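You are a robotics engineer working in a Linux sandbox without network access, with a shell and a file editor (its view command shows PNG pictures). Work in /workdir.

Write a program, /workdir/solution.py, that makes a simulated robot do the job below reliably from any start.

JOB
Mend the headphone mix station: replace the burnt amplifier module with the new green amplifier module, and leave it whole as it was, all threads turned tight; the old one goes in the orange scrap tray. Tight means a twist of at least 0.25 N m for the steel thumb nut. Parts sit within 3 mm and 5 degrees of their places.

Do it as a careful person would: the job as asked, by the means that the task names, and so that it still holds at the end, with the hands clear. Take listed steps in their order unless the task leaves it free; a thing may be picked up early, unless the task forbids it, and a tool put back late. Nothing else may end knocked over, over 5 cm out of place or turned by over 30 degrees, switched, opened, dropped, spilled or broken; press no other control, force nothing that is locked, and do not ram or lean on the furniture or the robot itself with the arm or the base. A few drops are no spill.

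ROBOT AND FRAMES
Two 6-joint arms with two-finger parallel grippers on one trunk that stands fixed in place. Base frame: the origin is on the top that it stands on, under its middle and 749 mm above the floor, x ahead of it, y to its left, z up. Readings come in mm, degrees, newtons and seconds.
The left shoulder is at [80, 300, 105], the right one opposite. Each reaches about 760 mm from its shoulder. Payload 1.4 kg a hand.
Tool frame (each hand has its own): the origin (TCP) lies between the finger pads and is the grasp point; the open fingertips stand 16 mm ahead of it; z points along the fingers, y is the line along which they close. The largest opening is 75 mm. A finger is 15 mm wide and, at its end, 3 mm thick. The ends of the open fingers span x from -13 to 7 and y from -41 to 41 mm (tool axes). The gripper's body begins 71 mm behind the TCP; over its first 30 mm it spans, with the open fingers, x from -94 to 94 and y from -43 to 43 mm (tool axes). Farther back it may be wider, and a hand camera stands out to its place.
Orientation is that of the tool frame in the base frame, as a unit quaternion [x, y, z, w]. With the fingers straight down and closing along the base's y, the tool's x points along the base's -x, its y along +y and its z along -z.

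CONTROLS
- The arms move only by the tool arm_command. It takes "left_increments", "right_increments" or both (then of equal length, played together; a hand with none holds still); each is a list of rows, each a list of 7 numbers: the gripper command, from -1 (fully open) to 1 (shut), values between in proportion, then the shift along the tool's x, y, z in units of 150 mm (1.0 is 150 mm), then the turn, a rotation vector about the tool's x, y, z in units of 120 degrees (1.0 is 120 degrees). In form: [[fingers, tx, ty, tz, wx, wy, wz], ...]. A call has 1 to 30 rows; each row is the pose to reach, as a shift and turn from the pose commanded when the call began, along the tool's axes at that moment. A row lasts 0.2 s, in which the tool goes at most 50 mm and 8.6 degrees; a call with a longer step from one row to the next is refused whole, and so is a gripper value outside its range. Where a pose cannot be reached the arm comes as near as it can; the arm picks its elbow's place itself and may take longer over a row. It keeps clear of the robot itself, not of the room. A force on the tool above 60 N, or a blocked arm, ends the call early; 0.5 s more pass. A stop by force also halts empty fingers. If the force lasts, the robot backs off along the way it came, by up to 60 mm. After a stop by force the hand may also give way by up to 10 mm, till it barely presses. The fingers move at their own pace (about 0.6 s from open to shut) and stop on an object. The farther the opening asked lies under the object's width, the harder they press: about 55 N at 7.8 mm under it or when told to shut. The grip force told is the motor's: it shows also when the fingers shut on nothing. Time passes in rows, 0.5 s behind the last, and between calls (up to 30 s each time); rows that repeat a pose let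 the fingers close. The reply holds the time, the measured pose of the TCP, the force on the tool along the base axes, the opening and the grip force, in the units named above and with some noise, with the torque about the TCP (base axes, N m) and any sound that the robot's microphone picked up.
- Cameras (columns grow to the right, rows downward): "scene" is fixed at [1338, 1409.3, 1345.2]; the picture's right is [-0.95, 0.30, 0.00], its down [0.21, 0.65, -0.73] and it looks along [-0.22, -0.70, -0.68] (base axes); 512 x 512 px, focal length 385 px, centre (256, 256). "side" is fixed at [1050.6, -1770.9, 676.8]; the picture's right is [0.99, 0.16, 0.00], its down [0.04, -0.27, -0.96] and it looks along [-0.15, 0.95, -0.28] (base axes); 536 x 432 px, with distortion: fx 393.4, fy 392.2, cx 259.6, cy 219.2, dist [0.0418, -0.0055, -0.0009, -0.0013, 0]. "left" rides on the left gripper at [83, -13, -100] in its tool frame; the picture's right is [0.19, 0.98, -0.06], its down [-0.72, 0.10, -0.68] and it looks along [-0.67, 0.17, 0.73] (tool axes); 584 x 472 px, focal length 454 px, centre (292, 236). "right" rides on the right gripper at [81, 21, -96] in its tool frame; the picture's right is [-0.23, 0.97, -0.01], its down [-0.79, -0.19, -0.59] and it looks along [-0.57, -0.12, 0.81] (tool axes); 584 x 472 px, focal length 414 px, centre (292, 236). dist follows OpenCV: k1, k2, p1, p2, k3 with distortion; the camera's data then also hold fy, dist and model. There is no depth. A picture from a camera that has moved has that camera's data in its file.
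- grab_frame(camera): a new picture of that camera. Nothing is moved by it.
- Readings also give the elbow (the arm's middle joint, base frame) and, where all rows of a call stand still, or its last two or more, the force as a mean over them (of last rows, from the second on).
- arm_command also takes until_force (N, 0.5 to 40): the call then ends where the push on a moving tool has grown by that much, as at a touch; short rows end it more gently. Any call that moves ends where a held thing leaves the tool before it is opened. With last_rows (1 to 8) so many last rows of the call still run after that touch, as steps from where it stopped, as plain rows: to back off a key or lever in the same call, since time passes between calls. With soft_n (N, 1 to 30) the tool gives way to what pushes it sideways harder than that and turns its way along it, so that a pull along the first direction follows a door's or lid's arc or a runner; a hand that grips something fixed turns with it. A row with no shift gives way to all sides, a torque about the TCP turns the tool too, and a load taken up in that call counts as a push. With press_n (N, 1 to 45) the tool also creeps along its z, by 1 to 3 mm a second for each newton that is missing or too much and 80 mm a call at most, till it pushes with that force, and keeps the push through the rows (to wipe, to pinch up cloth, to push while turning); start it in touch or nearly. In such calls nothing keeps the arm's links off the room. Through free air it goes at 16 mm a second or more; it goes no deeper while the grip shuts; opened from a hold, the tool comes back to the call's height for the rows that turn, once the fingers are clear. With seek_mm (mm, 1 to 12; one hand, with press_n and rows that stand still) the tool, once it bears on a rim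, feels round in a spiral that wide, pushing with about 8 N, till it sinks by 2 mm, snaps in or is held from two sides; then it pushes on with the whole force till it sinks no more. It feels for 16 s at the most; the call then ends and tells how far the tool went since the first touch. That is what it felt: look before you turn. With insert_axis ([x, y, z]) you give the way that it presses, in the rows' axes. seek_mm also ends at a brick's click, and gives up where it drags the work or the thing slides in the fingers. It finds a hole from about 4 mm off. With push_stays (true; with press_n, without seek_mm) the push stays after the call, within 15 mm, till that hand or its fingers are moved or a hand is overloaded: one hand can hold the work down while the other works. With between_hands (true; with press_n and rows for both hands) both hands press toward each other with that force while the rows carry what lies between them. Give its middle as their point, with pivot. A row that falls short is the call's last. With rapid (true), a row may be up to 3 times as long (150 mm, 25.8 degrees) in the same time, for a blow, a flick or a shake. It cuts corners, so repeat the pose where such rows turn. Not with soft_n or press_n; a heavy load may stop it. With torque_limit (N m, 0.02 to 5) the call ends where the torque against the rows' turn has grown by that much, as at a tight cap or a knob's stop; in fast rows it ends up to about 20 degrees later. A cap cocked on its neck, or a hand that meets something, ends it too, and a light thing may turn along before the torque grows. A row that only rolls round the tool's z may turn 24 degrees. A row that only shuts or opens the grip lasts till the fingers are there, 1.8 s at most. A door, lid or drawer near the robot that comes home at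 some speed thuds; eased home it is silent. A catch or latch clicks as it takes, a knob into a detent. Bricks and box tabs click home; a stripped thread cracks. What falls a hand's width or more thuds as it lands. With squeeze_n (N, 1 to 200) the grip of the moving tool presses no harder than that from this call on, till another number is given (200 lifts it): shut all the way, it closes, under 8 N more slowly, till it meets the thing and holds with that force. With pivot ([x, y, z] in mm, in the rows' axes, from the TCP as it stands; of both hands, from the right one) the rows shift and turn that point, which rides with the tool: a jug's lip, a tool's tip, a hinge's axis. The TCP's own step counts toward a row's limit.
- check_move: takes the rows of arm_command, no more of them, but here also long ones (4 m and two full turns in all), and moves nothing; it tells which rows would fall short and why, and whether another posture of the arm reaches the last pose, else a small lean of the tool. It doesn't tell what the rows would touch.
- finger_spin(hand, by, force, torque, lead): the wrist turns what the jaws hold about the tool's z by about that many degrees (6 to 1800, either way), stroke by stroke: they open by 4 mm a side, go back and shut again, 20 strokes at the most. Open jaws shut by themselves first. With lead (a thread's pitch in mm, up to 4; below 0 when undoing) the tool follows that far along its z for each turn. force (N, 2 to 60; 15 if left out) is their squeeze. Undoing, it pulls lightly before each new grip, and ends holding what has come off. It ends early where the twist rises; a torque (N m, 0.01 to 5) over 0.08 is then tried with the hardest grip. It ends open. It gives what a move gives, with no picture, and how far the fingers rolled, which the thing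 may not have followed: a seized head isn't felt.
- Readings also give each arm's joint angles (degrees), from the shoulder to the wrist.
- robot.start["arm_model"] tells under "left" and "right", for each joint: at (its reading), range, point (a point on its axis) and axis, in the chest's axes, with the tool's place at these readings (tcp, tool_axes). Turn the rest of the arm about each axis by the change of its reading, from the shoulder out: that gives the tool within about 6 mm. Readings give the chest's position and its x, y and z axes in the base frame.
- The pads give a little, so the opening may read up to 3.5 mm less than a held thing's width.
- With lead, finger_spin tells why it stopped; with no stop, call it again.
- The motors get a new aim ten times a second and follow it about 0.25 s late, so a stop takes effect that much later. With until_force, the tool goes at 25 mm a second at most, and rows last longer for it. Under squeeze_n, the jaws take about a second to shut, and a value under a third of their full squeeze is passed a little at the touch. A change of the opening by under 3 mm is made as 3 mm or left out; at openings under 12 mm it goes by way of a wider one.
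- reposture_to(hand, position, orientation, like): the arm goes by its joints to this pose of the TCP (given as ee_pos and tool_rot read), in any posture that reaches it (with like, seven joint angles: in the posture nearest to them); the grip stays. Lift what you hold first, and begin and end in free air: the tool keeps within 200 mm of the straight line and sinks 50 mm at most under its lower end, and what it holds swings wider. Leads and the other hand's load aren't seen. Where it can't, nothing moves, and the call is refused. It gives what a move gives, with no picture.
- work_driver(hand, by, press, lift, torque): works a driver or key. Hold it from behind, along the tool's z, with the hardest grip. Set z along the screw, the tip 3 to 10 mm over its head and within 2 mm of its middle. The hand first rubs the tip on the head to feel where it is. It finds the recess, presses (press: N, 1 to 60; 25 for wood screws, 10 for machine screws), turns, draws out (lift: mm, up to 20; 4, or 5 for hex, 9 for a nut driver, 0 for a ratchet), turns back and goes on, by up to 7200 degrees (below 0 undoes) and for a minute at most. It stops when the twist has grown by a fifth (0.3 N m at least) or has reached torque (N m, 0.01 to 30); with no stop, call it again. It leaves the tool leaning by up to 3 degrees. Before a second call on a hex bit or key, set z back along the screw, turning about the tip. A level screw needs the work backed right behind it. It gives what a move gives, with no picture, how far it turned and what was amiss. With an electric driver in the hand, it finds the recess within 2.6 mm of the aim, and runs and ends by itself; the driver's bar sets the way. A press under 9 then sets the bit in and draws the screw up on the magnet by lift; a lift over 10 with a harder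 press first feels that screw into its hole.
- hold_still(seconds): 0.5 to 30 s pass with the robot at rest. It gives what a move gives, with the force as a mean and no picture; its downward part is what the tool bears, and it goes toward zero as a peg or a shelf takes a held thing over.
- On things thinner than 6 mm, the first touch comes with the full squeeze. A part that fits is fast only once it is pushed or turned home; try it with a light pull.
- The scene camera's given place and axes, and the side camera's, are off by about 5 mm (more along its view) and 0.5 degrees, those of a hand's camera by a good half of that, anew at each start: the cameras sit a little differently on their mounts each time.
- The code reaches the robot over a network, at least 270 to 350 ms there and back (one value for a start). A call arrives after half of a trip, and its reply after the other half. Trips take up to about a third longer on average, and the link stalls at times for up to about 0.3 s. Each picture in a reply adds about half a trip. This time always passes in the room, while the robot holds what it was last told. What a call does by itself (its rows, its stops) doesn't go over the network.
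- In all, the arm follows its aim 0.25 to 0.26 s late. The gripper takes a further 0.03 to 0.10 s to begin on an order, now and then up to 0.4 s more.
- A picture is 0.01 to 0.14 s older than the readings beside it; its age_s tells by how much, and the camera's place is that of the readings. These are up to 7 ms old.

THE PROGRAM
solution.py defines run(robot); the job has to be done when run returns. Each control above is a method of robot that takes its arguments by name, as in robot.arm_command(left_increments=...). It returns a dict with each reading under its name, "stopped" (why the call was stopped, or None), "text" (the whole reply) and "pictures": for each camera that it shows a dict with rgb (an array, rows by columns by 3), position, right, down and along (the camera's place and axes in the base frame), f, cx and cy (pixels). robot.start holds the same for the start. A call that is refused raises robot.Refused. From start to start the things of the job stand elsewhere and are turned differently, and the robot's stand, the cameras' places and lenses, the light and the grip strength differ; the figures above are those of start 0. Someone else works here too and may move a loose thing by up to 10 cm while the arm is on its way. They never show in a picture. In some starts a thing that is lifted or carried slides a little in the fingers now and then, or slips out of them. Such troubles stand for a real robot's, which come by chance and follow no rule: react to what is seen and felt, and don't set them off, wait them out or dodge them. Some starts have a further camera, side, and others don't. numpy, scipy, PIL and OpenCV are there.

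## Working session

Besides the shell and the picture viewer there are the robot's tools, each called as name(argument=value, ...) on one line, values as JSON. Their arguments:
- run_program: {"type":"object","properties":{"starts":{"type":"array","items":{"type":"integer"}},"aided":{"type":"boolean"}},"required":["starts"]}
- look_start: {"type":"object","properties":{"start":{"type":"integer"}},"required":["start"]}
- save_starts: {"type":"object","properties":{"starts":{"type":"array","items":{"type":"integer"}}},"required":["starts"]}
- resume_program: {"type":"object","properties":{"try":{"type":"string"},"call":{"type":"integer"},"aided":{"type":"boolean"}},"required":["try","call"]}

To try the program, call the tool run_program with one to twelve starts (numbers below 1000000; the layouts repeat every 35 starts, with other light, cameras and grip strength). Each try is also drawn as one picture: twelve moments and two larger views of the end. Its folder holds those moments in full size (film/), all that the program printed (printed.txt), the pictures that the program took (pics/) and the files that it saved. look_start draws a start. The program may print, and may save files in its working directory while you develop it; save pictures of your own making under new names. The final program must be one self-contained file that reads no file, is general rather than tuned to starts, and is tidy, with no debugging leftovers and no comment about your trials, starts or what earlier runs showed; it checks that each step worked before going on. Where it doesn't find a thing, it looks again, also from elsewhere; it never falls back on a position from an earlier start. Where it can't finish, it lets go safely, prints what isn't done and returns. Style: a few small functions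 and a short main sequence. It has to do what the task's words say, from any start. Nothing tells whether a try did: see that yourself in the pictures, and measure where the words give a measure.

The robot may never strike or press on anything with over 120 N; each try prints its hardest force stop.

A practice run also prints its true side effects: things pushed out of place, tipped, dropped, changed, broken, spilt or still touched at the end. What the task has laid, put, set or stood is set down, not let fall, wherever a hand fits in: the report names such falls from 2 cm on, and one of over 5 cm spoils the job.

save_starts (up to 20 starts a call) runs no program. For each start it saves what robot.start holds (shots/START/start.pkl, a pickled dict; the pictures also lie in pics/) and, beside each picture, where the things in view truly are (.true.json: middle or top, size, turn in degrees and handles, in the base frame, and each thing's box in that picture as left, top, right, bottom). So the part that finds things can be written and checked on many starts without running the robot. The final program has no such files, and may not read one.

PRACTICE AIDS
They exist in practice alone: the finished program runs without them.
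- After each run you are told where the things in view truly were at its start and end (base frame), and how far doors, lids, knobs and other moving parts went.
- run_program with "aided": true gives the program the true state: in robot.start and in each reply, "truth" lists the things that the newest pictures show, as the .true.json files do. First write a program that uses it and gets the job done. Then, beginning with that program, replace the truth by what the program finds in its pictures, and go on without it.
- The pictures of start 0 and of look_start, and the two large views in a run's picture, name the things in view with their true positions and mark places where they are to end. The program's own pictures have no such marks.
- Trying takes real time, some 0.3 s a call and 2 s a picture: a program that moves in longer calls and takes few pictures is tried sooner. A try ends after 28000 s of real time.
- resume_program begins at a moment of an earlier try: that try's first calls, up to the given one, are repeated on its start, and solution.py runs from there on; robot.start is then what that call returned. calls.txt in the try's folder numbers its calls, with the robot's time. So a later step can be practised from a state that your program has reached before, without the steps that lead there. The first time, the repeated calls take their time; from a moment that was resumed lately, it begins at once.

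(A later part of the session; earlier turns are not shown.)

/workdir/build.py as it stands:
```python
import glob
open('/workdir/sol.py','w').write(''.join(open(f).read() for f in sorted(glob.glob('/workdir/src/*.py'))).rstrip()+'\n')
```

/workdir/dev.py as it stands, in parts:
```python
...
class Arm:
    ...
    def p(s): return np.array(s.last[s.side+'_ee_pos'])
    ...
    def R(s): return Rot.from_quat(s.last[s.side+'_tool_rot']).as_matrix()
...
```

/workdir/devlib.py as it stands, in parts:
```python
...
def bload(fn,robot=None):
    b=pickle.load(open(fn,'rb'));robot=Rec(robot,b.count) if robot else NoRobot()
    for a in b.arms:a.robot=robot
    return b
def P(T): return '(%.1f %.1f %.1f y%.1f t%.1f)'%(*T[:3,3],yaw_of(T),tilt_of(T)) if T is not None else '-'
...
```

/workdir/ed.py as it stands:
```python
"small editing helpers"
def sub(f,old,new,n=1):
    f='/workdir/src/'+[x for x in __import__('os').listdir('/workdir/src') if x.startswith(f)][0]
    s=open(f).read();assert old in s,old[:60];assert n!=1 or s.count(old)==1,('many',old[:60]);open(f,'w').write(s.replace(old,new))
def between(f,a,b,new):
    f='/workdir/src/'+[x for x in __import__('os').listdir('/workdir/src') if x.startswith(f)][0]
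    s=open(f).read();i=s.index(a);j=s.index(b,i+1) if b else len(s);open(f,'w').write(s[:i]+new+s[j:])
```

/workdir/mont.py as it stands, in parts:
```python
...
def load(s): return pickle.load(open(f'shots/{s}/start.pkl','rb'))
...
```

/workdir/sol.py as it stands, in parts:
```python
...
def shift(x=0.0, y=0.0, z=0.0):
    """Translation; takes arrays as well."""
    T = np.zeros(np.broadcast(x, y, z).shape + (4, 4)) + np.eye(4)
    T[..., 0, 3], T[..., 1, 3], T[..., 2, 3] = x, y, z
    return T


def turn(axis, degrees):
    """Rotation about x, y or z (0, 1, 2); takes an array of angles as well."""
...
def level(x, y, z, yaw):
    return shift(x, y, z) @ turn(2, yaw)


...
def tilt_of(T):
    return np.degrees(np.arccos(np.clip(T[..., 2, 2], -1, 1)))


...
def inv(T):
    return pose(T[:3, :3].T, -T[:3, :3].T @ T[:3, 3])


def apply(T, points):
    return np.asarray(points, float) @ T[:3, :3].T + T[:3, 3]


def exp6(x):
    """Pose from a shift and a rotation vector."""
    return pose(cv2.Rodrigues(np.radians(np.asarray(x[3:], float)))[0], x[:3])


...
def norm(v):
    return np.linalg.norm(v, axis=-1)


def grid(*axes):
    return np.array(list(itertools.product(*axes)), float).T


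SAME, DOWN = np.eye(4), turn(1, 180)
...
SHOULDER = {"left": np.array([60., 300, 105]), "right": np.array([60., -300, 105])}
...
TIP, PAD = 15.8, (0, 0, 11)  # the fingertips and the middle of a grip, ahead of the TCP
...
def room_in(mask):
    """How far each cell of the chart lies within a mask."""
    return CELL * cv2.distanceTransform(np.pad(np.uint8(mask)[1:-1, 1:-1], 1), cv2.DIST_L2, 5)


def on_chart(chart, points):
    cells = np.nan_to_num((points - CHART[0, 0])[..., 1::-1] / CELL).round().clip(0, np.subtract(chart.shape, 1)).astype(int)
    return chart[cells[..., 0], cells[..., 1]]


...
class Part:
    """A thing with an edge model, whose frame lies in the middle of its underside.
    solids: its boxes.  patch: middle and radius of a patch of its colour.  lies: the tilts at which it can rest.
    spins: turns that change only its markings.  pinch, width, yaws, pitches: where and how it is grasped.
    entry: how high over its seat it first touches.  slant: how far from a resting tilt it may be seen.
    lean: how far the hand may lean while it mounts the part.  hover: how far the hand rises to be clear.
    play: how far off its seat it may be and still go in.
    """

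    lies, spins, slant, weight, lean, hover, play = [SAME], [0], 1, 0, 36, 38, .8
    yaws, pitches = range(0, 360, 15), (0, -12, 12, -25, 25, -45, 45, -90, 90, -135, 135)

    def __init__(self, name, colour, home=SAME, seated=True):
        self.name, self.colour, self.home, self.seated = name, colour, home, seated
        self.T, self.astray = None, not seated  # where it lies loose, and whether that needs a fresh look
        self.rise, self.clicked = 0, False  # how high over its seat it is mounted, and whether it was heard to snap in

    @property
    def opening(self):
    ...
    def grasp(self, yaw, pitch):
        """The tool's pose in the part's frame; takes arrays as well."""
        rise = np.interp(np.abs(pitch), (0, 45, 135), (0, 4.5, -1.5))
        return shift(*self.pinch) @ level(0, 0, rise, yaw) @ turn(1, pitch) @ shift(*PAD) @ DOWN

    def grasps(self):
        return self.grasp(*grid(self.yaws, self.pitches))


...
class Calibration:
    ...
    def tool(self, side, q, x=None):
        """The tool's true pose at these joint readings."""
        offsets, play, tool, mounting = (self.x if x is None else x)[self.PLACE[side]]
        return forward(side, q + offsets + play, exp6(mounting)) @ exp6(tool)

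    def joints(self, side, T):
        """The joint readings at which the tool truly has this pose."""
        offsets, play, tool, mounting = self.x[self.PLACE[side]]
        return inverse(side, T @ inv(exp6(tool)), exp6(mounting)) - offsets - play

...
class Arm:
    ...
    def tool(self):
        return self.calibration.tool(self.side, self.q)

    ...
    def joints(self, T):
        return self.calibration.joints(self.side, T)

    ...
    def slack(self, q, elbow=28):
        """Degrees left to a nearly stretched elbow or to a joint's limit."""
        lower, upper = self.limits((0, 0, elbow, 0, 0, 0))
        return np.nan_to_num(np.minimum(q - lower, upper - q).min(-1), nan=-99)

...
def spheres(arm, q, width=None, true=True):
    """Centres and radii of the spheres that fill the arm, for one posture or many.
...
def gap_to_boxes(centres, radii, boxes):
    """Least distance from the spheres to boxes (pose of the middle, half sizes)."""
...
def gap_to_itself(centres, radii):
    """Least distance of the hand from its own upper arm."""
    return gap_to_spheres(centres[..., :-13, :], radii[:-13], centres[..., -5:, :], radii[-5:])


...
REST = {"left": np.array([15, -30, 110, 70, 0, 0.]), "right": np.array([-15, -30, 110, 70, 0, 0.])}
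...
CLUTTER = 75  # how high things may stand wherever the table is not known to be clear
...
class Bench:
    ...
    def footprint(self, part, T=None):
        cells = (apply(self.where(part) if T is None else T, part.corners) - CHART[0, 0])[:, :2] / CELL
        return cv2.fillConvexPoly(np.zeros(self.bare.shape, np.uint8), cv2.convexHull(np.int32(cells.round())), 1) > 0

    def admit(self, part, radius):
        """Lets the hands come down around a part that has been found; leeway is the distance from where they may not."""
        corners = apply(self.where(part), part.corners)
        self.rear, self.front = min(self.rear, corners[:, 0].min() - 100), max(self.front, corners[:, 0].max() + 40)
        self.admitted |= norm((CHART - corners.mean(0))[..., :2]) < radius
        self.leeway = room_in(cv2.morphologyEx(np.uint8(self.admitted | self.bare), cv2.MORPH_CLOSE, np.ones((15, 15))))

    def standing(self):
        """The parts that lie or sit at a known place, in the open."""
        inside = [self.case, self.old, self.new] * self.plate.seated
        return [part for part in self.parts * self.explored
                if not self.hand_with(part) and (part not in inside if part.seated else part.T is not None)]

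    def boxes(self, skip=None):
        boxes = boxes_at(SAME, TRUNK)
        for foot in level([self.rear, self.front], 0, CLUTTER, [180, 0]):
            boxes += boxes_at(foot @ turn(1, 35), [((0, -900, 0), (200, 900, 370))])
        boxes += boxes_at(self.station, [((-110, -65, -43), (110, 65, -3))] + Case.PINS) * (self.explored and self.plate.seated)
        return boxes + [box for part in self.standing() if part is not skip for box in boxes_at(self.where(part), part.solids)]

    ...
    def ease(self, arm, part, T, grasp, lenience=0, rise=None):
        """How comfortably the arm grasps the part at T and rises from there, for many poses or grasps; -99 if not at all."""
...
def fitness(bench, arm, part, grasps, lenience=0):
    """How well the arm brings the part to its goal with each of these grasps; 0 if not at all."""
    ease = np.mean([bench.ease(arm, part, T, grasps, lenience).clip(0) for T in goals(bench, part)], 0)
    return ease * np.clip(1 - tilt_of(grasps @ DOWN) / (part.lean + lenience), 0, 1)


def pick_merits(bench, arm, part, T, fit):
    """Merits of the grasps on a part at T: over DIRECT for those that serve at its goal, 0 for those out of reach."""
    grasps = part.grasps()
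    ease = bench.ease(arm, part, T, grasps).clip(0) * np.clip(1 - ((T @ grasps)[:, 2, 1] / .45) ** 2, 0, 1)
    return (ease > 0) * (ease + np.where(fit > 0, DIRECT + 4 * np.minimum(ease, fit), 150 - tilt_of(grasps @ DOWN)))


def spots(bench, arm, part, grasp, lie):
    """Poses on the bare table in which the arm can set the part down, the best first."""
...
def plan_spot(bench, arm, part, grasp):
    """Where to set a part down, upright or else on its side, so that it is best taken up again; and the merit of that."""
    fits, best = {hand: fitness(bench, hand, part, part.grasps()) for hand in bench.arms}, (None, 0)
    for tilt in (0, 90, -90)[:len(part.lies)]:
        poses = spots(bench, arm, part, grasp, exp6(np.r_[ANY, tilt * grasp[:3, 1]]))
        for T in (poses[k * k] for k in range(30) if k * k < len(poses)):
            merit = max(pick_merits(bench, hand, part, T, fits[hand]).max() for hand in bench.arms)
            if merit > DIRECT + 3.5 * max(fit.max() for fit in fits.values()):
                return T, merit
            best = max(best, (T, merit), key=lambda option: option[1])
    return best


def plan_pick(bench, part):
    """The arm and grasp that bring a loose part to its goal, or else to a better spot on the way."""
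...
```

```bash
cd /workdir && cat > x.py <<'E'
from devlib import *
import glob
seen=set()
for f in sorted(glob.glob('runs/0[45]*/ck01.pkl'))[::-1]:
    s=f.split('/')[1].split('start')[1]
    if s in seen:continue
    seen.add(s)
    try:b=bload(f)
    except Exception as e:print(f,e);continue
    print(f,P(b.new.T),'over table %.1f'%(apply(b.new.T,b.new.corners)[:,2].min()-b.table),'tray',P(b.tray.T))
E
OMP_NUM_THREADS=1 python x.py; ls shots | tr '\n' ' '; cat t9.py
```

```text
runs/053_start78/ck01.pkl (434.1 213.8 7.0 y56.9 t0.3) over table 8.6 tray (276.3 221.1 4.5 y10.8 t0.2)
runs/053_start51/ck01.pkl (403.4 315.4 7.7 y63.8 t2.0) over table 8.0 tray (265.7 388.3 7.6 y6.2 t0.5)
runs/053_start50/ck01.pkl (459.8 206.0 9.8 y138.2 t0.2) over table 8.5 tray (321.7 281.3 8.1 y86.6 t0.4)
runs/053_start47/ck01.pkl (461.4 226.6 3.1 y-168.2 t38.9) over table -1.3 tray (286.5 235.4 6.3 y80.8 t0.5)
runs/053_start46/ck01.pkl (96.9 -545.4 11.6 y-75.2 t25.0) over table 11.0 tray (169.5 -571.5 10.3 y-0.1 t0.7)
runs/053_start45/ck01.pkl (127.6 -596.2 12.1 y-53.9 t1.3) over table 12.1 tray (206.2 -559.2 9.8 y2.7 t0.7)
runs/052_start42/ck01.pkl (88.0 -582.1 2.2 y-176.3 t2.2) over table 0.4 tray (206.2 -440.7 10.5 y56.4 t0.6)
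runs/052_start41/ck01.pkl (377.5 288.4 3.5 y13.4 t1.6) over table 6.9 tray (221.6 242.2 3.1 y-1.0 t0.5)
runs/052_start40/ck01.pkl (405.2 350.5 -1.6 y-110.0 t2.9) over table 0.0 tray (281.5 289.5 7.6 y72.5 t1.5)
runs/052_start39/ck01.pkl (367.8 166.5 1.8 y94.4 t1.1) over table 2.9 tray (244.5 216.7 7.0 y-1.6 t0.8)
runs/052_start38/ck01.pkl (416.4 239.2 5.4 y-134.3 t2.3) over table 9.1 tray (274.9 207.1 3.7 y13.6 t0.4)
runs/052_start37/ck01.pkl (421.1 154.1 5.6 y72.1 t20.7) over table 3.3 tray (231.5 218.9 11.8 y82.9 t0.8)
runs/051_start70/ck01.pkl (332.6 317.8 2.2 y137.6 t1.5) over table 8.0 tray (215.3 227.6 0.0 y0.5 t1.1)
runs/051_start68/ck01.pkl (109.8 -491.3 16.2 y22.1 t5.2) over table 10.3 tray (259.5 -470.5 15.1 y4.7 t0.5)
runs/051_start64/ck01.pkl (319.5 307.8 13.4 y139.1 t1.4) over table 8.9 tray (248.9 260.8 12.1 y4.5 t0.8)
runs/051_start57/ck01.pkl (475.0 230.3 1.2 y-128.5 t1.2) over table 7.2 tray (356.5 210.4 -0.3 y54.0 t0.6)
runs/051_start106/ck01.pkl (19.5 -541.4 7.0 y160.4 t41.3) over table 4.0 tray (202.8 -530.9 5.2 y14.7 t0.6)
runs/050_start79/ck01.pkl (38.1 -469.6 9.9 y88.4 t22.0) over table 10.2 tray (169.7 -492.7 7.2 y1.3 t1.1)
runs/050_start43/ck01.pkl (431.1 216.4 1.7 y56.1 t1.3) over table 3.8 tray (279.7 222.0 4.6 y10.8 t0.7)
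runs/050_start154/ck01.pkl (442.5 350.6 4.8 y-136.5 t20.2) over table 9.2 tray (283.3 213.8 2.0 y36.3 t0.4)
runs/050_start131/ck01.pkl (376.8 341.8 7.5 y-4.3 t2.9) over table 6.1 tray (264.7 336.8 7.6 y-1.4 t0.8)
runs/049_start96/ck01.pkl (378.9 339.2 8.8 y-5.4 t2.2) over table 7.5 tray (263.1 336.0 10.3 y-1.7 t1.2)
runs/049_start48/ck01.pkl (330.7 330.9 5.8 y42.6 t1.9) over table 8.2 tray (251.2 301.7 2.7 y19.2 t1.1)
runs/049_start44/ck01.pkl (39.8 -468.0 10.0 y88.4 t21.9) over table 12.5 tray (169.7 -491.7 4.6 y1.1 t0.4)
runs/049_start119/ck01.pkl (441.7 350.0 4.0 y-136.1 t20.7) over table 10.9 tray (282.9 212.7 -1.0 y36.0 t0.4)
runs/047_start9/ck01.pkl (37.4 -468.4 9.3 y88.4 t21.0) over table 10.7 tray (169.3 -491.8 5.5 y1.5 t0.9)
runs/047_start84/ck01.pkl (441.4 346.3 3.7 y-136.0 t19.8) over table 9.1 tray (278.7 213.9 2.3 y36.7 t1.6)
runs/047_start71/ck01.pkl (9.8 -548.9 12.2 y165.6 t40.1) over table 7.9 tray (202.4 -533.9 9.0 y15.3 t1.8)
runs/047_start61/ck01.pkl (377.5 341.3 7.6 y-4.5 t3.8) over table 5.7 tray (261.7 334.8 0.9 y-1.1 t1.0)
runs/045_start3/ck01.pkl (412.8 233.1 3.1 y-135.8 t1.2) over table 3.1 tray (268.4 203.0 5.8 y11.8 t1.5)
runs/045_start26/ck01.pkl (375.6 341.5 13.7 y-6.5 t1.8) over table 10.8 tray (261.2 337.6 16.2 y-1.1 t0.6)
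runs/045_start2/ck01.pkl (420.2 157.8 -1.5 y69.5 t1.5) over table -2.6 tray (228.2 221.1 -1.6 y82.4 t2.0)
0 1 10 11 12 13 15 16 17 18 19 2 20 21 22 23 24 25 26 27 28 29 3 30 31 32 33 34 35 36 4 49 5 6 7 8 9 "offline dry run of the job's logic: perfect arms, no pictures"
from t8 import *
import tracer,devlib
def dry(st,D):
    b=make(st,D);rec=b.arms[0].robot;F=rec._r
    for a in b.arms:a.lag[:,1]=.05;a.learn_lag=lambda *a:0;b.calibration.x[Calibration.PLACE[a.side][0]]=eval(os.environ.get('OFF','0'))
    X,Y=CHART[...,0],CHART[...,1];A=b.tray.T[1,3]>0
    b.top=(X<(470 if A else 520))&(abs(Y)<640);b.bare=b.top&((X>130)|(abs(Y)>420))&(norm(CHART-b.tray.T[:3,3])>120)&(norm(CHART-b.new.T[:3,3])>50)
    for c in((150,-590),(50,535)) if A else((290,340),):b.bare&=np.hypot(X-c[0],Y-c[1])>120
    b.admit(b.case,190);b.bare&=X<b.front;b.top&=X<b.front;b.admit(b.tray,150);b.admit(b.new,112)
    sol.survey=lambda b:None;sol.sight=lambda b,a,v:Match(b.station,1,99);sol.locate=lambda b,v,p:True;b.tray.astray=b.new.astray=False;sol.check_hand=lambda *a,**k:None;sol.sits_right=lambda *a:True
    class V:chart=lambda s,h:(np.zeros(CHART.shape),np.zeros(X.shape,bool));fit=lambda s,e,T,*a,**k:Match(T,1,99);slide=lambda s,e,T,r:(0,T)
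    def look(a):F.rows+=2;rec.count+=1;return V()
    Arm.look=look;sol.comes_off=lambda a:a.part.rise>5.99
    for a in b.arms:a.table_hue=0
    def cmd(**k):
        r=Fake.arm_command(F,**k);r['text']='t: pop snap';r['stopped']='torque' if k.get('torque_limit',0)>.3 else None
        for a in b.arms:
            T=b.calibration.tool(a.side,inverse(a.side,F.T[a.side]))
            for p in b.small+[b.plate]:
                if a.part is p or (b.where(p) is not None and not(p is b.old and b.plate.seated) and norm(apply(b.where(p),p.pinch)-apply(T,(0,0,11)))<9):F.r[a.side+'_width']=r[a.side+'_width']=max(r[a.side+'_width'],p.width-1)
        return r
    F.arm_command=cmd
    def sd(b,a,T):a.straight(T@a.grasp);let_go(b,a)
    def rh(b,a,p,pl):
        r=rate_holds(b,a,p,pl)
        if len(pl)==1 and p in b.nuts:out.append('(%s%.2f)'%(a.side[0],max(r[0][0],-9)))
        return r
    def pt(*a):
        r=plan_turning(*a);out.append('<%s p%.0f %d>'%(r[0].side[0],r[1],r[3]-r[2]));return r
    sol.plan_turning=pt;sol.rate_holds=rh;sol.set_down=sd;out=[];t=time.time()
    for k,(text,step,*args) in enumerate(sol.steps(b)):
        t0=rec.t
        try:step(b,*args);out.append('%.0f'%(rec.t-t0))
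        except Trouble as e:out.append(f'[{text}: {e}]');break
    print(st,*out,'total %.0f cpu %.0f'%(rec.t,time.time()-t),flush=True);return b
if __name__=='__main__':
    L=layouts();os.chdir('/tmp')
    for st in map(int,sys.argv[1:]):dry(st,L[st])
```

```bash
cd /workdir && cat > mc.py <<'E'
"how often a module that lies anyhow near its place can be fetched"
from devlib import *
import glob,collections
if len(sys.argv)>1:Part.pitches=eval(sys.argv[1])
rng=np.random.default_rng(1);R=collections.defaultdict(list);t=time.time()
for f in sorted(glob.glob('runs/05[123]*/ck10.pkl')):
    for k in range(10):
        b=bload(f);p=b.new;lie=[21,39,39,90,90,21,39,90,180,0][k]
        while True:
            xy=p.T[:2,3]+rng.uniform(-80,80,2)
            if on_chart(room_in(b.top|b.footprint(p)),np.r_[xy,0][None])[0]>12 and norm(xy-b.tray.T[:2,3])>90 and on_chart(room_in(~b.footprint(b.case)),np.r_[xy,0][None])[0]>35:break
        L=turn(0,lie)@turn(2,90*(lie==39)+180*rng.integers(2) if lie in(21,39) else 90*rng.integers(4))
        p.T=level(*xy,b.table-apply(L,p.corners)[:,2].min(),rng.uniform(0,360))@L;b.admit(p,112);T0=p.T
        n=0
        try:
            while n<4:
                arm,g=plan_pick(b,p);n+=1
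                if fitness(b,arm,p,g[None],3).any():break
                p.T=plan_spot(b,arm,p,g)[0]
            else:n=8
        except Trouble:n=9
        if n>4:print(f.split('/')[1],lie,P(T0),T0[:3,2],n,flush=True)
        R[lie].append(n)
for l in R:print(l,sorted(collections.Counter(R[l]).items()))
print(time.time()-t)
E
export OMP_NUM_THREADS=1; (timeout 570 python mc.py > /tmp/mc1.txt 2>&1 &) ; timeout 570 python mc.py "(0,-12,12,-25,25,-45,45,-60,60,-75,75,-90,90,-110,110,-135,135)" > /tmp/mc2.txt 2>&1; cat /tmp/mc1.txt; echo; cat /tmp/mc2.txt
```

```text
051_start106 39 (96.5 -467.5 -1.7 y-75.2 t39.0) [-0.16  0.61  0.78] 9
051_start106 180 (22.1 -602.9 16.0 y0.0 t180.0) [-0. -0. -1.] 9
051_start57 180 (462.4 167.3 17.4 y0.0 t180.0) [ 0.  0. -1.] 9
051_start64 39 (398.9 266.7 5.4 y2.5 t39.0) [0.63 0.03 0.78] 9
051_start64 180 (393.9 292.0 23.1 y0.0 t180.0) [-0. -0. -1.] 9
051_start68 90 (108.7 -415.8 16.1 y179.4 t90.0) [-1.    0.01  0.  ] 9
051_start68 180 (130.6 -513.3 25.1 y0.0 t180.0) [ 0. -0. -1.] 9
051_start70 90 (406.7 324.2 8.4 y8.6 t90.0) [-0.99 -0.15  0.  ] 9
051_start70 180 (283.3 323.7 17.4 y0.0 t180.0) [-0. -0. -1.] 9
052_start37 180 (354.2 222.4 23.5 y0.0 t180.0) [ 0. -0. -1.] 9
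052_start38 180 (370.2 181.3 18.1 y0.0 t180.0) [ 0. -0. -1.] 9
052_start39 90 (371.3 163.2 10.1 y166.7 t90.0) [ 0.97 -0.23  0.  ] 9
052_start39 180 (417.8 234.4 19.1 y0.0 t180.0) [ 0. -0. -1.] 9
052_start40 180 (428.6 315.1 22.7 y0.0 t180.0) [ 0. -0. -1.] 9
052_start41 90 (364.1 321.7 10.5 y-69.0 t90.0) [0.93 0.36 0.  ] 9
052_start41 180 (360.5 230.3 19.5 y0.0 t180.0) [-0.  0. -1.] 9
052_start42 180 (150.1 -517.2 22.9 y0.0 t180.0) [ 0. -0. -1.] 9
053_start45 180 (99.9 -561.4 22.1 y0.0 t180.0) [-0.  0. -1.] 9
053_start46 180 (86.4 -486.1 20.1 y0.0 t180.0) [-0.  0. -1.] 9
053_start47 180 (406.7 178.5 21.7 y0.0 t180.0) [-0.  0. -1.] 9
053_start50 90 (438.6 166.2 12.0 y-140.1 t90.0) [ 0.64 -0.77  0.  ] 9
053_start50 180 (449.0 267.9 21.0 y0.0 t180.0) [-0. -0. -1.] 9
053_start51 90 (392.7 279.1 14.6 y123.6 t90.0) [0.83 0.55 0.  ] 9
053_start51 39 (450.4 286.3 5.9 y-137.0 t39.0) [0.46 0.43 0.78] 9
053_start51 180 (462.4 309.1 23.6 y0.0 t180.0) [-0. -0. -1.] 9
053_start78 180 (426.1 281.7 21.8 y0.0 t180.0) [ 0. -0. -1.] 9
21 [(1, 25), (2, 9)]
39 [(1, 24), (2, 20), (3, 4), (9, 3)]
90 [(2, 10), (3, 34), (4, 1), (9, 6)]
180 [(9, 17)]
0 [(1, 15), (2, 2)]
108.97280859947205

051_start106 180 (22.1 -602.9 16.0 y0.0 t180.0) [-0. -0. -1.] 9
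051_start57 180 (462.4 167.3 17.4 y0.0 t180.0) [ 0.  0. -1.] 9
051_start64 180 (393.9 292.0 23.1 y0.0 t180.0) [-0. -0. -1.] 9
051_start68 180 (130.6 -513.3 25.1 y0.0 t180.0) [ 0. -0. -1.] 9
051_start70 180 (283.3 323.7 17.4 y0.0 t180.0) [-0. -0. -1.] 9
052_start37 180 (354.2 222.4 23.5 y0.0 t180.0) [ 0. -0. -1.] 9
052_start38 180 (370.2 181.3 18.1 y0.0 t180.0) [ 0. -0. -1.] 9
052_start39 180 (417.8 234.4 19.1 y0.0 t180.0) [ 0. -0. -1.] 9
052_start40 180 (428.6 315.1 22.7 y0.0 t180.0) [ 0. -0. -1.] 9
052_start41 180 (360.5 230.3 19.5 y0.0 t180.0) [-0.  0. -1.] 9
052_start42 180 (150.1 -517.2 22.9 y0.0 t180.0) [ 0. -0. -1.] 9
053_start45 180 (99.9 -561.4 22.1 y0.0 t180.0) [-0.  0. -1.] 9
053_start46 180 (86.4 -486.1 20.1 y0.0 t180.0) [-0.  0. -1.] 9
053_start47 180 (406.7 178.5 21.7 y0.0 t180.0) [-0.  0. -1.] 9
053_start50 180 (449.0 267.9 21.0 y0.0 t180.0) [-0. -0. -1.] 9
053_start51 180 (462.4 309.1 23.6 y0.0 t180.0) [-0. -0. -1.] 9
053_start78 180 (426.1 281.7 21.8 y0.0 t180.0) [ 0. -0. -1.] 9
21 [(1, 25), (2, 9)]
39 [(1, 24), (2, 20), (3, 7)]
90 [(2, 10), (3, 40), (4, 1)]
180 [(9, 17)]
0 [(1, 15), (2, 2)]
129.2259647846222
```

```bash
cd /workdir && cat > ms.py <<'E'
import json,glob,sys
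for s in map(int,sys.argv[1:]):
    D={}
    for f in glob.glob(f'shots/{s}/**/*.true.json',recursive=True):
        J=json.load(open(f))
        for t in (J if isinstance(J,list) else J['things']):D.setdefault(t['name'],t)
    m=D.get('green amplifier module');c=D.get('mix station case')
    if m and c:print(s,[round(x) for x in m['middle']],'dz %.1f'%(m['middle'][2]-c['middle'][2]),[round(x) for x in m.get('size',[])],end=' | ')
    else:print(s,'?',end=' | ')
E
ls shots/12 shots/12/pics; head -c 600 shots/12/pics/*left.true.json; python ms.py $(seq 0 36) 49
```

```text
shots/12:
pics
start.pkl

shots/12/pics:
000_left.json
000_left.png
000_left.true.json
000_right.json
000_right.png
000_right.true.json
000_scene.json
000_scene.png
000_scene.true.json
000_side.json
000_side.png
000_side.true.json
{"time_s": 0.0, "things": [{"name": "mix station case", "centre": [353.0, 22.0, 25.0], "size": [220.0, 130.0, 58.0], "yaw": 75.0, "tilt": 0, "foot_top_z": [-4.0, 54.0]}, {"name": "mix station faceplate", "centre": [353.0, 22.0, 47.0], "size": [220.0, 130.0, 23.0], "yaw": 75.0, "tilt": 0, "foot_top_z": [36.0, 59.0]}, {"name": "green amplifier module", "centre": [456.0, 228.0, 8.0], "size": [30.0, 30.0, 24.0], "yaw": -144.0, "tilt": 21, "foot_top_z": [-9.0, 24.0], "box": [117, 139, 204, 210]}, {"name": "steel thumb nut", "centre": [297.0, -52.0, 46.0], "size": [24.0, 24.0, 15.0], "yaw": 75.0, "tTraceback (most recent call last):
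  File "/workdir/ms.py", line 8, in <module>
    if m and c:print(s,[round(x) for x in m['middle']],'dz %.1f'%(m['middle'][2]-c['middle'][2]),[round(x) for x in m.get('size',[])],end=' | ')
                                          ~^^^^^^^^^^
KeyError: 'middle'
```

```bash
cd /workdir && sed -i "s/'middle'/'centre'/g; s/\[round(x) for x in m.get('size',\[\])\]/'tilt',m['tilt']/; s/for x in m\['centre'\]\]/for x in m['centre'][:2]]/" ms.py && python ms.py $(seq 0 36) 49
```

```text
0 [336, 318] dz -8.0 tilt 0 | 1 [22, -535] dz -14.0 tilt 40 | 2 [408, 167] dz -17.0 tilt 0 | 3 [396, 252] dz -8.0 tilt 0 | 4 [362, 171] dz -17.0 tilt 0 | 5 [424, 338] dz -17.0 tilt 0 | 6 [381, 285] dz -8.0 tilt 0 | 7 [98, -580] dz -17.0 tilt 0 | 8 [432, 220] dz -8.0 tilt 0 | 9 [37, -467] dz -9.0 tilt 21 | 10 [140, -596] dz -8.0 tilt 0 | 11 [107, -544] dz -8.0 tilt 21 | 12 [456, 228] dz -17.0 tilt 21 | 13 ? | 14 ? | 15 [462, 218] dz -8.0 tilt 0 | 16 [421, 309] dz -8.0 tilt 0 | 17 [384, 312] dz -8.0 tilt 0 | 18 [288, 340] dz -17.0 tilt 21 | 19 [337, 286] dz -8.0 tilt 0 | 20 [81, -523] dz -9.0 tilt 21 | 21 [352, 240] dz -8.0 tilt 0 | 22 [479, 233] dz -8.0 tilt 0 | 23 [53, -606] dz -17.0 tilt 21 | 24 [38, -502] dz -8.0 tilt 0 | 25 [419, 303] dz -17.0 tilt 0 | 26 [394, 331] dz -8.0 tilt 0 | 27 [452, 258] dz -17.0 tilt 0 | 28 [354, 258] dz -6.0 tilt 0 | 29 [326, 299] dz -8.0 tilt 0 | 30 [382, 188] dz -8.0 tilt 0 | 31 [349, 314] dz -8.0 tilt 0 | 32 [381, 265] dz -8.0 tilt 0 | 33 [97, -494] dz -7.0 tilt 5 | 34 [300, 256] dz -8.0 tilt 0 | 35 [336, 318] dz -8.0 tilt 0 | 36 [14, -528] dz -14.0 tilt 90 | 49 [423, 359] dz -8.0 tilt 21 | 
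```

save_starts(starts=[141,176,211,246,281,82,117,152,187,88,123,93,128,72,74,75,77,95,97,107])

```text
shots/141: start.pkl, pics/000_scene.true.json, pics/000_right.true.json, pics/000_left.true.json, pics/000_side.true.json
shots/176: start.pkl, pics/000_scene.true.json, pics/000_right.true.json, pics/000_left.true.json, pics/000_side.true.json
shots/211: start.pkl, pics/000_scene.true.json, pics/000_right.true.json, pics/000_left.true.json, pics/000_side.true.json
shots/246: start.pkl, pics/000_scene.true.json, pics/000_right.true.json, pics/000_left.true.json, pics/000_side.true.json
shots/281: start.pkl, pics/000_scene.true.json, pics/000_right.true.json, pics/000_left.true.json, pics/000_side.true.json
shots/82: start.pkl, pics/000_scene.true.json, pics/000_right.true.json, pics/000_left.true.json, pics/000_side.true.json
shots/117: start.pkl, pics/000_scene.true.json, pics/000_right.true.json, pics/000_left.true.json, pics/000_side.true.json
shots/152: start.pkl, pics/000_scene.true.json, pics/000_right.true.json, pics/000_left.true.json, pics/000_side.true.json
shots/187: start.pkl, pics/000_scene.true.json, pics/000_right.true.json, pics/000_left.true.json, pics/000_side.true.json
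shots/88: start.pkl, pics/000_scene.true.json, pics/000_right.true.json, pics/000_left.true.json, pics/000_side.true.json
shots/123: start.pkl, pics/000_scene.true.json, pics/000_right.true.json, pics/000_left.true.json, pics/000_side.true.json
shots/93: start.pkl, pics/000_scene.true.json, pics/000_right.true.json, pics/000_left.true.json, pics/000_side.true.json
shots/128: start.pkl, pics/000_scene.true.json, pics/000_right.true.json, pics/000_left.true.json, pics/000_side.true.json
shots/72: start.pkl, pics/000_scene.true.json, pics/000_right.true.json, pics/000_left.true.json, pics/000_side.true.json
shots/74: start.pkl, pics/000_scene.true.json, pics/000_right.true.json, pics/000_left.true.json, pics/000_side.true.json
shots/75: start.pkl, pics/000_scene.true.json, pics/000_right.true.json, pics/000_left.true.json, pics/000_side.true.json
shots/77: start.pkl, pics/000_scene.true.json, pics/000_right.true.json, pics/000_left.true.json, pics/000_side.true.json
shots/95: start.pkl, pics/000_scene.true.json, pics/000_right.true.json, pics/000_left.true.json, pics/000_side.true.json
shots/97: start.pkl, pics/000_scene.true.json, pics/000_right.true.json, pics/000_left.true.json, pics/000_side.true.json
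shots/107: start.pkl, pics/000_scene.true.json, pics/000_right.true.json, pics/000_left.true.json, pics/000_side.true.json
```

```bash
cd /workdir && python ms.py 141 176 211 246 281 82 117 152 187 88 123 93 128 72 74 75 77 95 97 107
```

```text
141 [22, -537] dz -14.0 tilt 40 | 176 [16, -546] dz -17.0 tilt 21 | 211 [18, -543] dz -14.0 tilt 40 | 246 [17, -543] dz -14.0 tilt 40 | 281 [15, -549] dz -17.0 tilt 21 | 82 [445, 232] dz -16.0 tilt 14 | 117 [461, 236] dz -14.0 tilt 40 | 152 [459, 235] dz -14.0 tilt 40 | 187 [461, 237] dz -14.0 tilt 40 | 88 [288, 333] dz -16.0 tilt 20 | 123 [285, 338] dz -17.0 tilt 21 | 93 [52, -612] dz -17.0 tilt 0 | 128 [55, -607] dz -17.0 tilt 21 | 72 [404, 162] dz -17.0 tilt 21 | 74 [362, 171] dz -17.0 tilt 0 | 75 [424, 338] dz -17.0 tilt 0 | 77 [98, -580] dz -17.0 tilt 0 | 95 [419, 303] dz -17.0 tilt 0 | 97 [452, 258] dz -17.0 tilt 0 | 107 [401, 162] dz -17.0 tilt 23 | 
```

```bash
cd /workdir && cat > x.py <<'E'
from devlib import *
b=bload('runs/052_start41/ck10.pkl')
p=b.new;arm=b.arms[0];print(PAD)
L=turn(0,180)
p.T=level(360,230,b.table+24,20)@L;b.admit(p,112)
fl=b.table
for y in p.yaws:
  for pi in (-180,-160,-150,-135,-125,125,135,150,160):
    g=p.grasp(y,pi);T=p.T@g;q=arm.joints(T)
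    if not np.isfinite(q).all() or arm.slack(q)<0:continue
    c,r=spheres(arm,q,p.opening);s=gap_to_itself(c,r);c,r=c[:-3],r[:-3]
    un=np.hypot(on_chart(b.leeway,c),np.maximum(c[:,2]-CLUTTER,0))-r
    bx=[float(gap_to_boxes(c,r,[x])) for x in b.boxes(p)];e=b.ease(arm,p,p.T,g[None])
    print(y,pi,'slack',arm.slack(q).round(1),'self',s.round(1),'unknown',un.min().round(1),'floor',(c[:,2]-r-fl).min().round(1),'boxes',round(min(bx),1),'ease',e,plan_spot(b,arm,p,g)[1] if e>0 else '')
E
python - <<'E'
from ed import *
sub('c','''(0, -12, 12, -25, 25, -45, 45, -90, 90, -135, 135)''','''(0, *np.outer((12, 25, 45, 60, 75, 90, 110, 135), (-1, 1)).flat)''')
E
python build.py; OMP_NUM_THREADS=1 python x.py; grep -n "pitches" src/*.py
```

```text
(0, 0, 11)
90 -180 slack 0.4 self 154.8 unknown 54.1 floor 4.6 boxes 45.0 ease [-99.] 
90 -160 slack 10.7 self 148.6 unknown 77.5 floor 3.7 boxes 23.4 ease [21.39] 0
90 -150 slack 13.0 self 149.3 unknown 69.3 floor 3.3 boxes 20.2 ease [23.3] 0
90 -135 slack 9.8 self 154.3 unknown 65.5 floor -8.0 boxes 16.7 ease [-99.] 
90 -125 slack 9.1 self 156.6 unknown 70.0 floor -26.6 boxes 16.6 ease [-99.] 
180 -180 slack 33.4 self 145.7 unknown 14.8 floor 4.6 boxes 13.1 ease [26.] 0
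180 -160 slack 12.6 self 121.9 unknown -6.2 floor 3.7 boxes -43.6 ease [-99.] 
180 -150 slack 1.6 self 102.0 unknown -14.0 floor 3.3 boxes -74.9 ease [-99.] 
180 135 slack 1.1 self 122.8 unknown 84.7 floor 1.8 boxes 8.5 ease [-99.] 
180 150 slack 13.8 self 125.7 unknown 62.4 floor 2.5 boxes 25.6 ease [23.38] 0
180 160 slack 22.7 self 134.8 unknown 44.3 floor 3.2 boxes 42.6 ease [25.18] 0
270 -180 slack 34.6 self 149.7 unknown 34.0 floor 4.6 boxes 36.9 ease [26.] 0
270 -160 slack 19.9 self 130.2 unknown 21.7 floor 3.7 boxes 12.5 ease [23.11] 0
270 -150 slack 11.6 self 113.5 unknown -6.7 floor 3.3 boxes -6.7 ease [-99.] 
270 125 slack 10.4 self 154.9 unknown 79.5 floor -15.3 boxes 31.5 ease [-99.] 
270 135 slack 13.9 self 147.5 unknown 75.7 floor 1.7 boxes 39.5 ease [22.66] 0
270 150 slack 20.6 self 144.4 unknown 60.8 floor 2.5 boxes 48.4 ease [24.53] 0
270 160 slack 25.9 self 147.5 unknown 50.0 floor 3.2 boxes 50.1 ease [25.18] 0
src/c_parts.py:41:    spins: turns that change only its markings.  pinch, width, yaws, pitches: where and how it is grasped.
src/c_parts.py:48:    yaws, pitches = range(0, 360, 15), (0, *np.outer((12, 25, 45, 60, 75, 90, 110, 135), (-1, 1)).flat)
src/c_parts.py:73:        return self.grasp(*grid(self.yaws, self.pitches))
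src/c_parts.py:160:    pinch, width, yaws, pitches = (0, 26, 8), 30, (0, 180), (0, -12, 12, -25, 25)
src/h_planning.py:82:def plan_turning(bench, nut, arms, pitches):
src/h_planning.py:85:    for arm, pitch, lenience in itertools.product(arms, pitches, (0, 2)):
src/i_handling.py:210:    arm, pitch, low, high, entries = plan_turning(bench, nut, bench.arms, nut.pitches[:3])
```

```bash
cd /workdir && python - <<'E'
from ed import *
sub('h','''for tilt in (0, 90, -90)[:len(part.lies)]:''','''for tilt in (0, 90, -90, 108, -108) if len(part.lies) > 1 else [0]:''')
E
python build.py; cat > mc.py <<'E'
"how often a part that lies anyhow can be fetched"
from devlib import *
import glob,collections
rng=np.random.default_rng(int(sys.argv[1]));R=collections.defaultdict(list);t=time.time()
for f in sorted(glob.glob('runs/05[123]*/ck10.pkl'))[int(sys.argv[1])%2::2]:
    for kind,lie in [('m',180),('m',90),('k',93),('k',93),('k',180),('n',48),('n',90),('n',180)]:
        if kind!='m':f=f.replace('ck10','ck12')
        if not os.path.exists(f):continue
        b=bload(f);p={'m':b.new,'k':b.knobs[rng.integers(5)],'n':b.nuts[rng.integers(2)]}[kind]
        others=np.any([b.footprint(o) for o in b.standing()+[b.case] if o is not p],0)
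        while True:
            xy=p.T[:2,3]+rng.uniform(-80,80,2)
            if on_chart(room_in(b.top|b.footprint(p)),np.r_[xy,0][None])[0]>12 and on_chart(room_in(~others),np.r_[xy,0][None])[0]>25:break
        L=turn(0,lie)@turn(2,90*rng.integers(4) if kind=='m' else rng.uniform(0,360))
        p.T=level(*xy,b.table-apply(L,p.corners)[:,2].min(),rng.uniform(0,360))@L;b.admit(p,112);T0=p.T
        n=0;t1=time.time()
        try:
            while n<5:
                arm,g=plan_pick(b,p);n+=1
                if fitness(b,arm,p,g[None],3).any():break
                p.T=plan_spot(b,arm,p,g)[0]
                if tilt_of(p.T)>100:
                    ax=np.cross(p.T[:3,2],(0,0,1));p.T[:3,:3]=exp6(np.r_[0,0,0,18*ax/norm(ax)])[:3,:3]@p.T[:3,:3];p.T[2,3]+=b.table-apply(p.T,p.corners)[:,2].min()
            else:n=8
        except Trouble:n=90+n
        if n>4:print(f.split('/')[1],kind,lie,P(T0),T0[:3,2],n,'%.0fs'%(time.time()-t1),flush=True)
        R[kind,lie].append(n)
for l in R:print(l,sorted(collections.Counter(R[l]).items()))
print(time.time()-t)
E
export OMP_NUM_THREADS=1; (timeout 570 python mc.py 0 > /tmp/mc1.txt 2>&1 &) ; timeout 570 python mc.py 1 > /tmp/mc2.txt 2>&1; sleep 5; cat /tmp/mc1.txt; echo; cat /tmp/mc2.txt
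```

```text
051_start106 k 93 (275.8 -437.7 8.1 y145.7 t93.0) [-0.26  0.96 -0.05] 8 10s
051_start106 k 93 (129.2 -80.3 7.9 y94.5 t93.0) [-0.66  0.75 -0.05] 8 10s
051_start106 k 180 (347.9 -430.3 14.1 y0.0 t180.0) [ 0.  0. -1.] 8 8s
051_start106 n 90 (441.6 -413.5 8.1 y-38.4 t90.0) [0.9  0.44 0.  ] 8 19s
051_start106 n 180 (346.2 -408.1 7.1 y-135.0 t180.0) [ 0. -0. -1.] 90 1s
051_start64 m 180 (252.9 361.0 23.1 y0.0 t180.0) [ 0. -0. -1.] 90 0s
051_start64 k 93 (199.6 70.0 14.5 y-46.3 t93.0) [ 0.95 -0.31 -0.05] 8 15s
051_start64 k 93 (172.0 8.7 15.1 y-138.5 t93.0) [-0.03 -1.   -0.05] 8 15s
051_start64 k 180 (165.7 61.9 21.1 y0.0 t180.0) [-0.  0. -1.] 8 12s
051_start64 n 90 (304.5 165.0 13.3 y-6.3 t90.0) [ 0.09 -1.    0.  ] 8 27s
051_start64 n 180 (352.7 -373.6 14.1 y0.0 t180.0) [-0. -0. -1.] 90 1s
051_start70 k 93 (325.9 -438.8 8.3 y-1.7 t93.0) [ 0.4  -0.91 -0.05] 8 10s
051_start70 k 93 (185.2 -534.4 8.3 y142.7 t93.0) [-0.21 -0.98 -0.05] 8 10s
051_start70 k 180 (224.6 -474.7 15.2 y-90.0 t180.0) [-0.  0. -1.] 8 10s
051_start70 n 90 (382.5 -179.2 9.9 y-2.2 t90.0) [ 0.79 -0.61  0.  ] 8 26s
051_start70 n 180 (388.5 -567.7 8.2 y0.0 t180.0) [ 0.  0. -1.] 90 0s
052_start38 m 180 (349.0 263.6 18.1 y0.0 t180.0) [-0.  0. -1.] 90 0s
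052_start38 k 93 (141.4 48.4 7.2 y-89.2 t93.0) [-0.99 -0.16 -0.05] 8 15s
052_start38 k 93 (225.2 48.0 8.8 y-100.7 t93.0) [-0.16  0.99 -0.05] 8 14s
052_start38 k 180 (126.0 174.2 16.2 y0.0 t180.0) [ 0. -0. -1.] 90 0s
052_start38 n 90 (108.3 -11.0 11.0 y-156.7 t90.0) [-0.23 -0.97  0.  ] 8 27s
052_start38 n 180 (148.3 -84.1 9.2 y0.0 t180.0) [ 0.  0. -1.] 90 1s
052_start40 k 93 (260.0 -480.1 14.5 y-178.9 t93.0) [-0.75  0.66 -0.05] 8 14s
052_start40 k 93 (339.5 -3.3 13.5 y10.4 t93.0) [-0.97  0.24 -0.05] 8 20s
052_start40 k 180 (218.4 -342.0 20.5 y180.0 t180.0) [-0. -0. -1.] 90 0s
052_start40 n 48 (239.2 -375.8 11.0 y92.9 t48.0) [-0.61  0.42  0.67] 8 21s
052_start40 n 90 (463.6 -340.3 11.5 y-33.1 t90.0) [0.47 0.88 0.  ] 8 28s
052_start40 n 180 (430.8 -337.4 13.5 y90.0 t180.0) [-0. -0. -1.] 90 1s
052_start42 k 93 (185.8 -60.8 14.6 y145.4 t93.0) [-0.13 -0.99 -0.05] 8 14s
052_start42 k 93 (341.1 -256.6 14.8 y140.4 t93.0) [ 0.15  0.99 -0.05] 8 10s
052_start42 k 180 (386.0 -226.0 21.3 y0.0 t180.0) [-0.  0. -1.] 8 11s
052_start42 n 180 (255.6 -512.8 14.3 y82.9 t180.0) [-0. -0. -1.] 90 0s
053_start46 m 180 (147.1 -465.9 20.1 y0.0 t180.0) [ 0. -0. -1.] 90 0s
053_start46 k 93 (364.7 -468.3 10.6 y8.7 t93.0) [ 0.88  0.47 -0.05] 8 9s
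053_start46 k 93 (160.9 -40.8 10.5 y-103.9 t93.0) [-0.08  1.   -0.05] 8 10s
053_start46 k 180 (134.3 -50.4 18.1 y-97.1 t180.0) [-0.  0. -1.] 8 9s
053_start46 n 90 (249.4 -528.6 8.4 y-64.5 t90.0) [-0.45  0.89  0.  ] 8 25s
053_start46 n 180 (416.6 -453.1 11.1 y0.0 t180.0) [-0.  0. -1.] 90 1s
053_start50 m 180 (401.6 176.0 21.0 y0.0 t180.0) [-0. -0. -1.] 90 0s
053_start50 k 93 (62.3 22.9 10.0 y-144.8 t93.0) [-0.48  0.88 -0.05] 90 0s
053_start50 k 93 (146.7 9.0 10.0 y-6.8 t93.0) [-1.    0.01 -0.05] 8 12s
053_start50 k 180 (130.8 29.1 19.2 y90.0 t180.0) [ 0. -0. -1.] 8 11s

051_start57 k 93 (255.7 -380.8 7.6 y167.7 t93.0) [ 1.    0.08 -0.05] 8 14s
051_start57 k 93 (279.1 -367.7 6.2 y-20.7 t93.0) [-0.24 -0.97 -0.05] 8 11s
051_start57 k 180 (320.8 -401.0 15.4 y0.0 t180.0) [-0. -0. -1.] 8 12s
051_start57 n 90 (425.5 62.1 10.0 y-52.9 t90.0) [1.   0.06 0.  ] 8 26s
051_start57 n 180 (404.4 7.4 8.4 y90.0 t180.0) [ 0. -0. -1.] 90 1s
051_start68 m 180 (139.1 -445.4 25.1 y0.0 t180.0) [-0. -0. -1.] 90 0s
051_start68 k 93 (73.2 102.8 13.4 y-125.0 t93.0) [-0.79  0.61 -0.05] 8 12s
051_start68 k 93 (340.7 116.8 15.0 y-52.4 t93.0) [-0.77  0.64 -0.05] 8 13s
051_start68 k 180 (74.8 202.1 23.3 y-90.0 t180.0) [-0.  0. -1.] 8 11s
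051_start68 n 90 (295.7 -296.9 15.8 y15.5 t90.0) [-0.87 -0.49  0.  ] 8 32s
051_start68 n 180 (412.7 8.6 16.3 y180.0 t180.0) [ 0.  0. -1.] 90 1s
052_start37 k 93 (173.3 -43.1 15.1 y179.8 t93.0) [-0.74  0.67 -0.05] 8 13s
052_start37 k 93 (123.4 -25.1 13.7 y69.3 t93.0) [-0.02 -1.   -0.05] 8 14s
052_start37 k 180 (109.8 -100.4 21.2 y-90.0 t180.0) [-0. -0. -1.] 8 11s
052_start37 n 48 (242.0 331.2 11.3 y30.9 t48.0) [-0.64  0.38  0.67] 8 26s
052_start37 n 90 (280.0 -399.2 12.8 y32.9 t90.0) [0.75 0.66 0.  ] 8 25s
052_start37 n 180 (245.0 -515.9 14.2 y0.0 t180.0) [ 0.  0. -1.] 90 1s
052_start39 k 93 (343.9 121.7 11.1 y41.0 t93.0) [-0.22 -0.97 -0.05] 8 9s
052_start39 k 93 (123.8 155.4 11.3 y-51.1 t93.0) [-0.99  0.1  -0.05] 8 10s
052_start39 k 180 (139.9 -114.7 17.3 y0.0 t180.0) [ 0.  0. -1.] 8 11s
052_start39 n 48 (266.7 139.4 5.3 y-61.0 t48.0) [0.69 0.27 0.67] 8 28s
052_start39 n 90 (178.6 -108.2 12.2 y-85.5 t90.0) [0.68 0.74 0.  ] 8 24s
052_start39 n 180 (226.1 104.8 10.3 y0.0 t180.0) [ 0. -0. -1.] 90 1s
052_start41 k 93 (61.9 215.9 9.3 y113.0 t93.0) [-0.99 -0.15 -0.05] 90 0s
052_start41 k 93 (233.1 116.5 10.5 y-97.5 t93.0) [ 0.84 -0.54 -0.05] 8 13s
052_start41 k 180 (226.2 123.3 17.4 y0.0 t180.0) [ 0. -0. -1.] 8 16s
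052_start41 n 90 (324.8 67.3 12.3 y-129.4 t90.0) [ 0.21 -0.98  0.  ] 8 26s
052_start41 n 180 (362.6 -58.1 10.4 y-90.0 t180.0) [ 0. -0. -1.] 90 1s
053_start45 m 180 (82.2 -609.8 22.1 y0.0 t180.0) [-0. -0. -1.] 90 0s
053_start45 k 93 (302.7 104.6 13.7 y169.2 t93.0) [ 0.74 -0.67 -0.05] 8 16s
053_start45 k 93 (380.8 -30.1 14.0 y82.8 t93.0) [ 0.65 -0.76 -0.05] 8 17s
053_start45 k 180 (387.2 -243.8 20.1 y-90.0 t180.0) [-0. -0. -1.] 8 15s
053_start45 n 90 (83.0 13.2 13.2 y38.8 t90.0) [-0.35  0.94  0.  ] 90 1s
053_start45 n 180 (124.3 61.0 13.1 y-90.0 t180.0) [ 0.  0. -1.] 90 1s
053_start51 m 180 (333.9 243.7 23.6 y0.0 t180.0) [ 0. -0. -1.] 90 0s
053_start51 m 90 (323.9 293.9 14.6 y-69.0 t90.0) [ 0.36 -0.93  0.  ] 90 0s
053_start51 k 93 (158.5 224.4 15.5 y3.3 t93.0) [ 0.9  -0.44 -0.05] 8 13s
053_start51 k 93 (217.2 179.0 13.0 y7.3 t93.0) [-0.26  0.97 -0.05] 8 8s
053_start51 k 180 (364.4 259.0 22.0 y0.0 t180.0) [ 0. -0. -1.] 8 8s
053_start51 n 90 (173.3 295.0 15.7 y-94.8 t90.0) [-0.46 -0.89  0.  ] 8 23s
053_start51 n 180 (190.7 233.3 15.0 y90.0 t180.0) [-0.  0. -1.] 90 1s
('m', 180) [(3, 5), (90, 3)]
('m', 90) [(2, 1), (3, 6), (90, 1)]
('k', 93) [(8, 13), (90, 1)]
('k', 180) [(8, 7)]
('n', 48) [(1, 5), (8, 2)]
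('n', 90) [(8, 6), (90, 1)]
('n', 180) [(90, 7)]
490.6190011501312
```

```bash
cd /workdir && cat > x.py <<'E'
from devlib import *
b=bload('runs/052_start42/ck12.pkl')
p=b.knobs[1];L=turn(0,93)@turn(2,20)
p.T=level(341,-256,b.table-apply(L,p.corners)[:,2].min(),170)@L;b.admit(p,112)
G=grid(p.yaws,p.pitches).T
for n in range(3):
    arm,g=plan_pick(b,p);i=np.abs(p.grasps()-g).sum((1,2)).argmin()
    T,m=plan_spot(b,arm,p,g);print(arm.side,G[i],pick_merits(b,arm,p,p.T,fitness(b,arm,p,p.grasps()))[i],P(T),m)
    if n==0:
      for a in b.arms:
        M=pick_merits(b,a,p,p.T,fitness(b,a,p,p.grasps()))
        for i in np.argsort(-M)[:8]:
            if M[i]:print('  ',a.side,G[i],M[i].round(),len(spots(b,a,p,p.grasps()[i],SAME)))
    p.T=T
# lean limits by pad height
for arm in b.arms:
  for lean in range(-60,61,3):
    if abs(lean)<33:continue
    T=level(300,300*np.sign(SHOULDER[arm.side][1]),0,90)@turn(1,lean)@shift(*PAD)@DOWN
    c,r=spheres(arm,REST[arm.side],36);c=apply(T@inv(b.calibration.tool(arm.side,REST[arm.side])),c[:-13]);z=c[:,2]-r[:-13]
    print(arm.side,lean,z.min().round(1),z.argmin(),len(z),end=' | ')
  print()
E
OMP_NUM_THREADS=1 python x.py
```

```text
left [60. 45.] 126.11141353139857 (358.6 -196.6 13.6 y-152.8 t90.0) 131.00000000000003
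   left [60. 45.] 126.0 0
   left [75. 45.] 125.0 0
   right [240. -60.] 112.0 0
   right [255. -60.] 106.0 0
   right [255. -75.] 98.0 0
   right [240. -75.] 97.0 0
   right [255. -90.] 85.0 0
   right [75. 90.] 82.0 0
   right [240. -90.] 82.0 0
   right [60. 90.] 78.0 0
left [75. 45.] 121.15449198705495 (348.1 -216.9 12.2 y176.4 t90.0) 131.00000000000003
left [60. 45.] 120.00855896633705 (358.6 -196.6 13.6 y-152.8 t90.0) 131.00000000000003
left -60 -37.2 57 58 | left -57 -29.9 57 58 | left -54 -22.6 57 58 | left -51 -15.4 57 58 | left -48 -8.1 57 58 | left -45 -7.6 1 58 | left -42 -7.4 1 58 | left -39 -7.3 1 58 | left -36 -7.1 1 58 | left -33 -6.9 1 58 | left 33 -5.7 0 58 | left 36 -5.8 0 58 | left 39 -5.9 0 58 | left 42 -10.9 17 58 | left 45 -16.3 17 58 | left 48 -21.7 17 58 | left 51 -27.0 17 58 | left 54 -32.4 17 58 | left 57 -37.7 17 58 | left 60 -42.9 17 58 | 
right -60 -39.0 57 58 | right -57 -31.5 57 58 | right -54 -24.1 57 58 | right -51 -16.7 57 58 | right -48 -9.3 57 58 | right -45 -8.0 1 58 | right -42 -7.9 1 58 | right -39 -7.8 1 58 | right -36 -7.7 1 58 | right -33 -7.5 1 58 | right 33 -6.6 21 58 | right 36 -6.7 21 58 | right 39 -6.8 21 58 | right 42 -11.8 38 58 | right 45 -17.2 38 58 | right 48 -22.5 38 58 | right 51 -27.9 38 58 | right 54 -33.2 38 58 | right 57 -38.5 38 58 | right 60 -43.7 38 58 | 
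```

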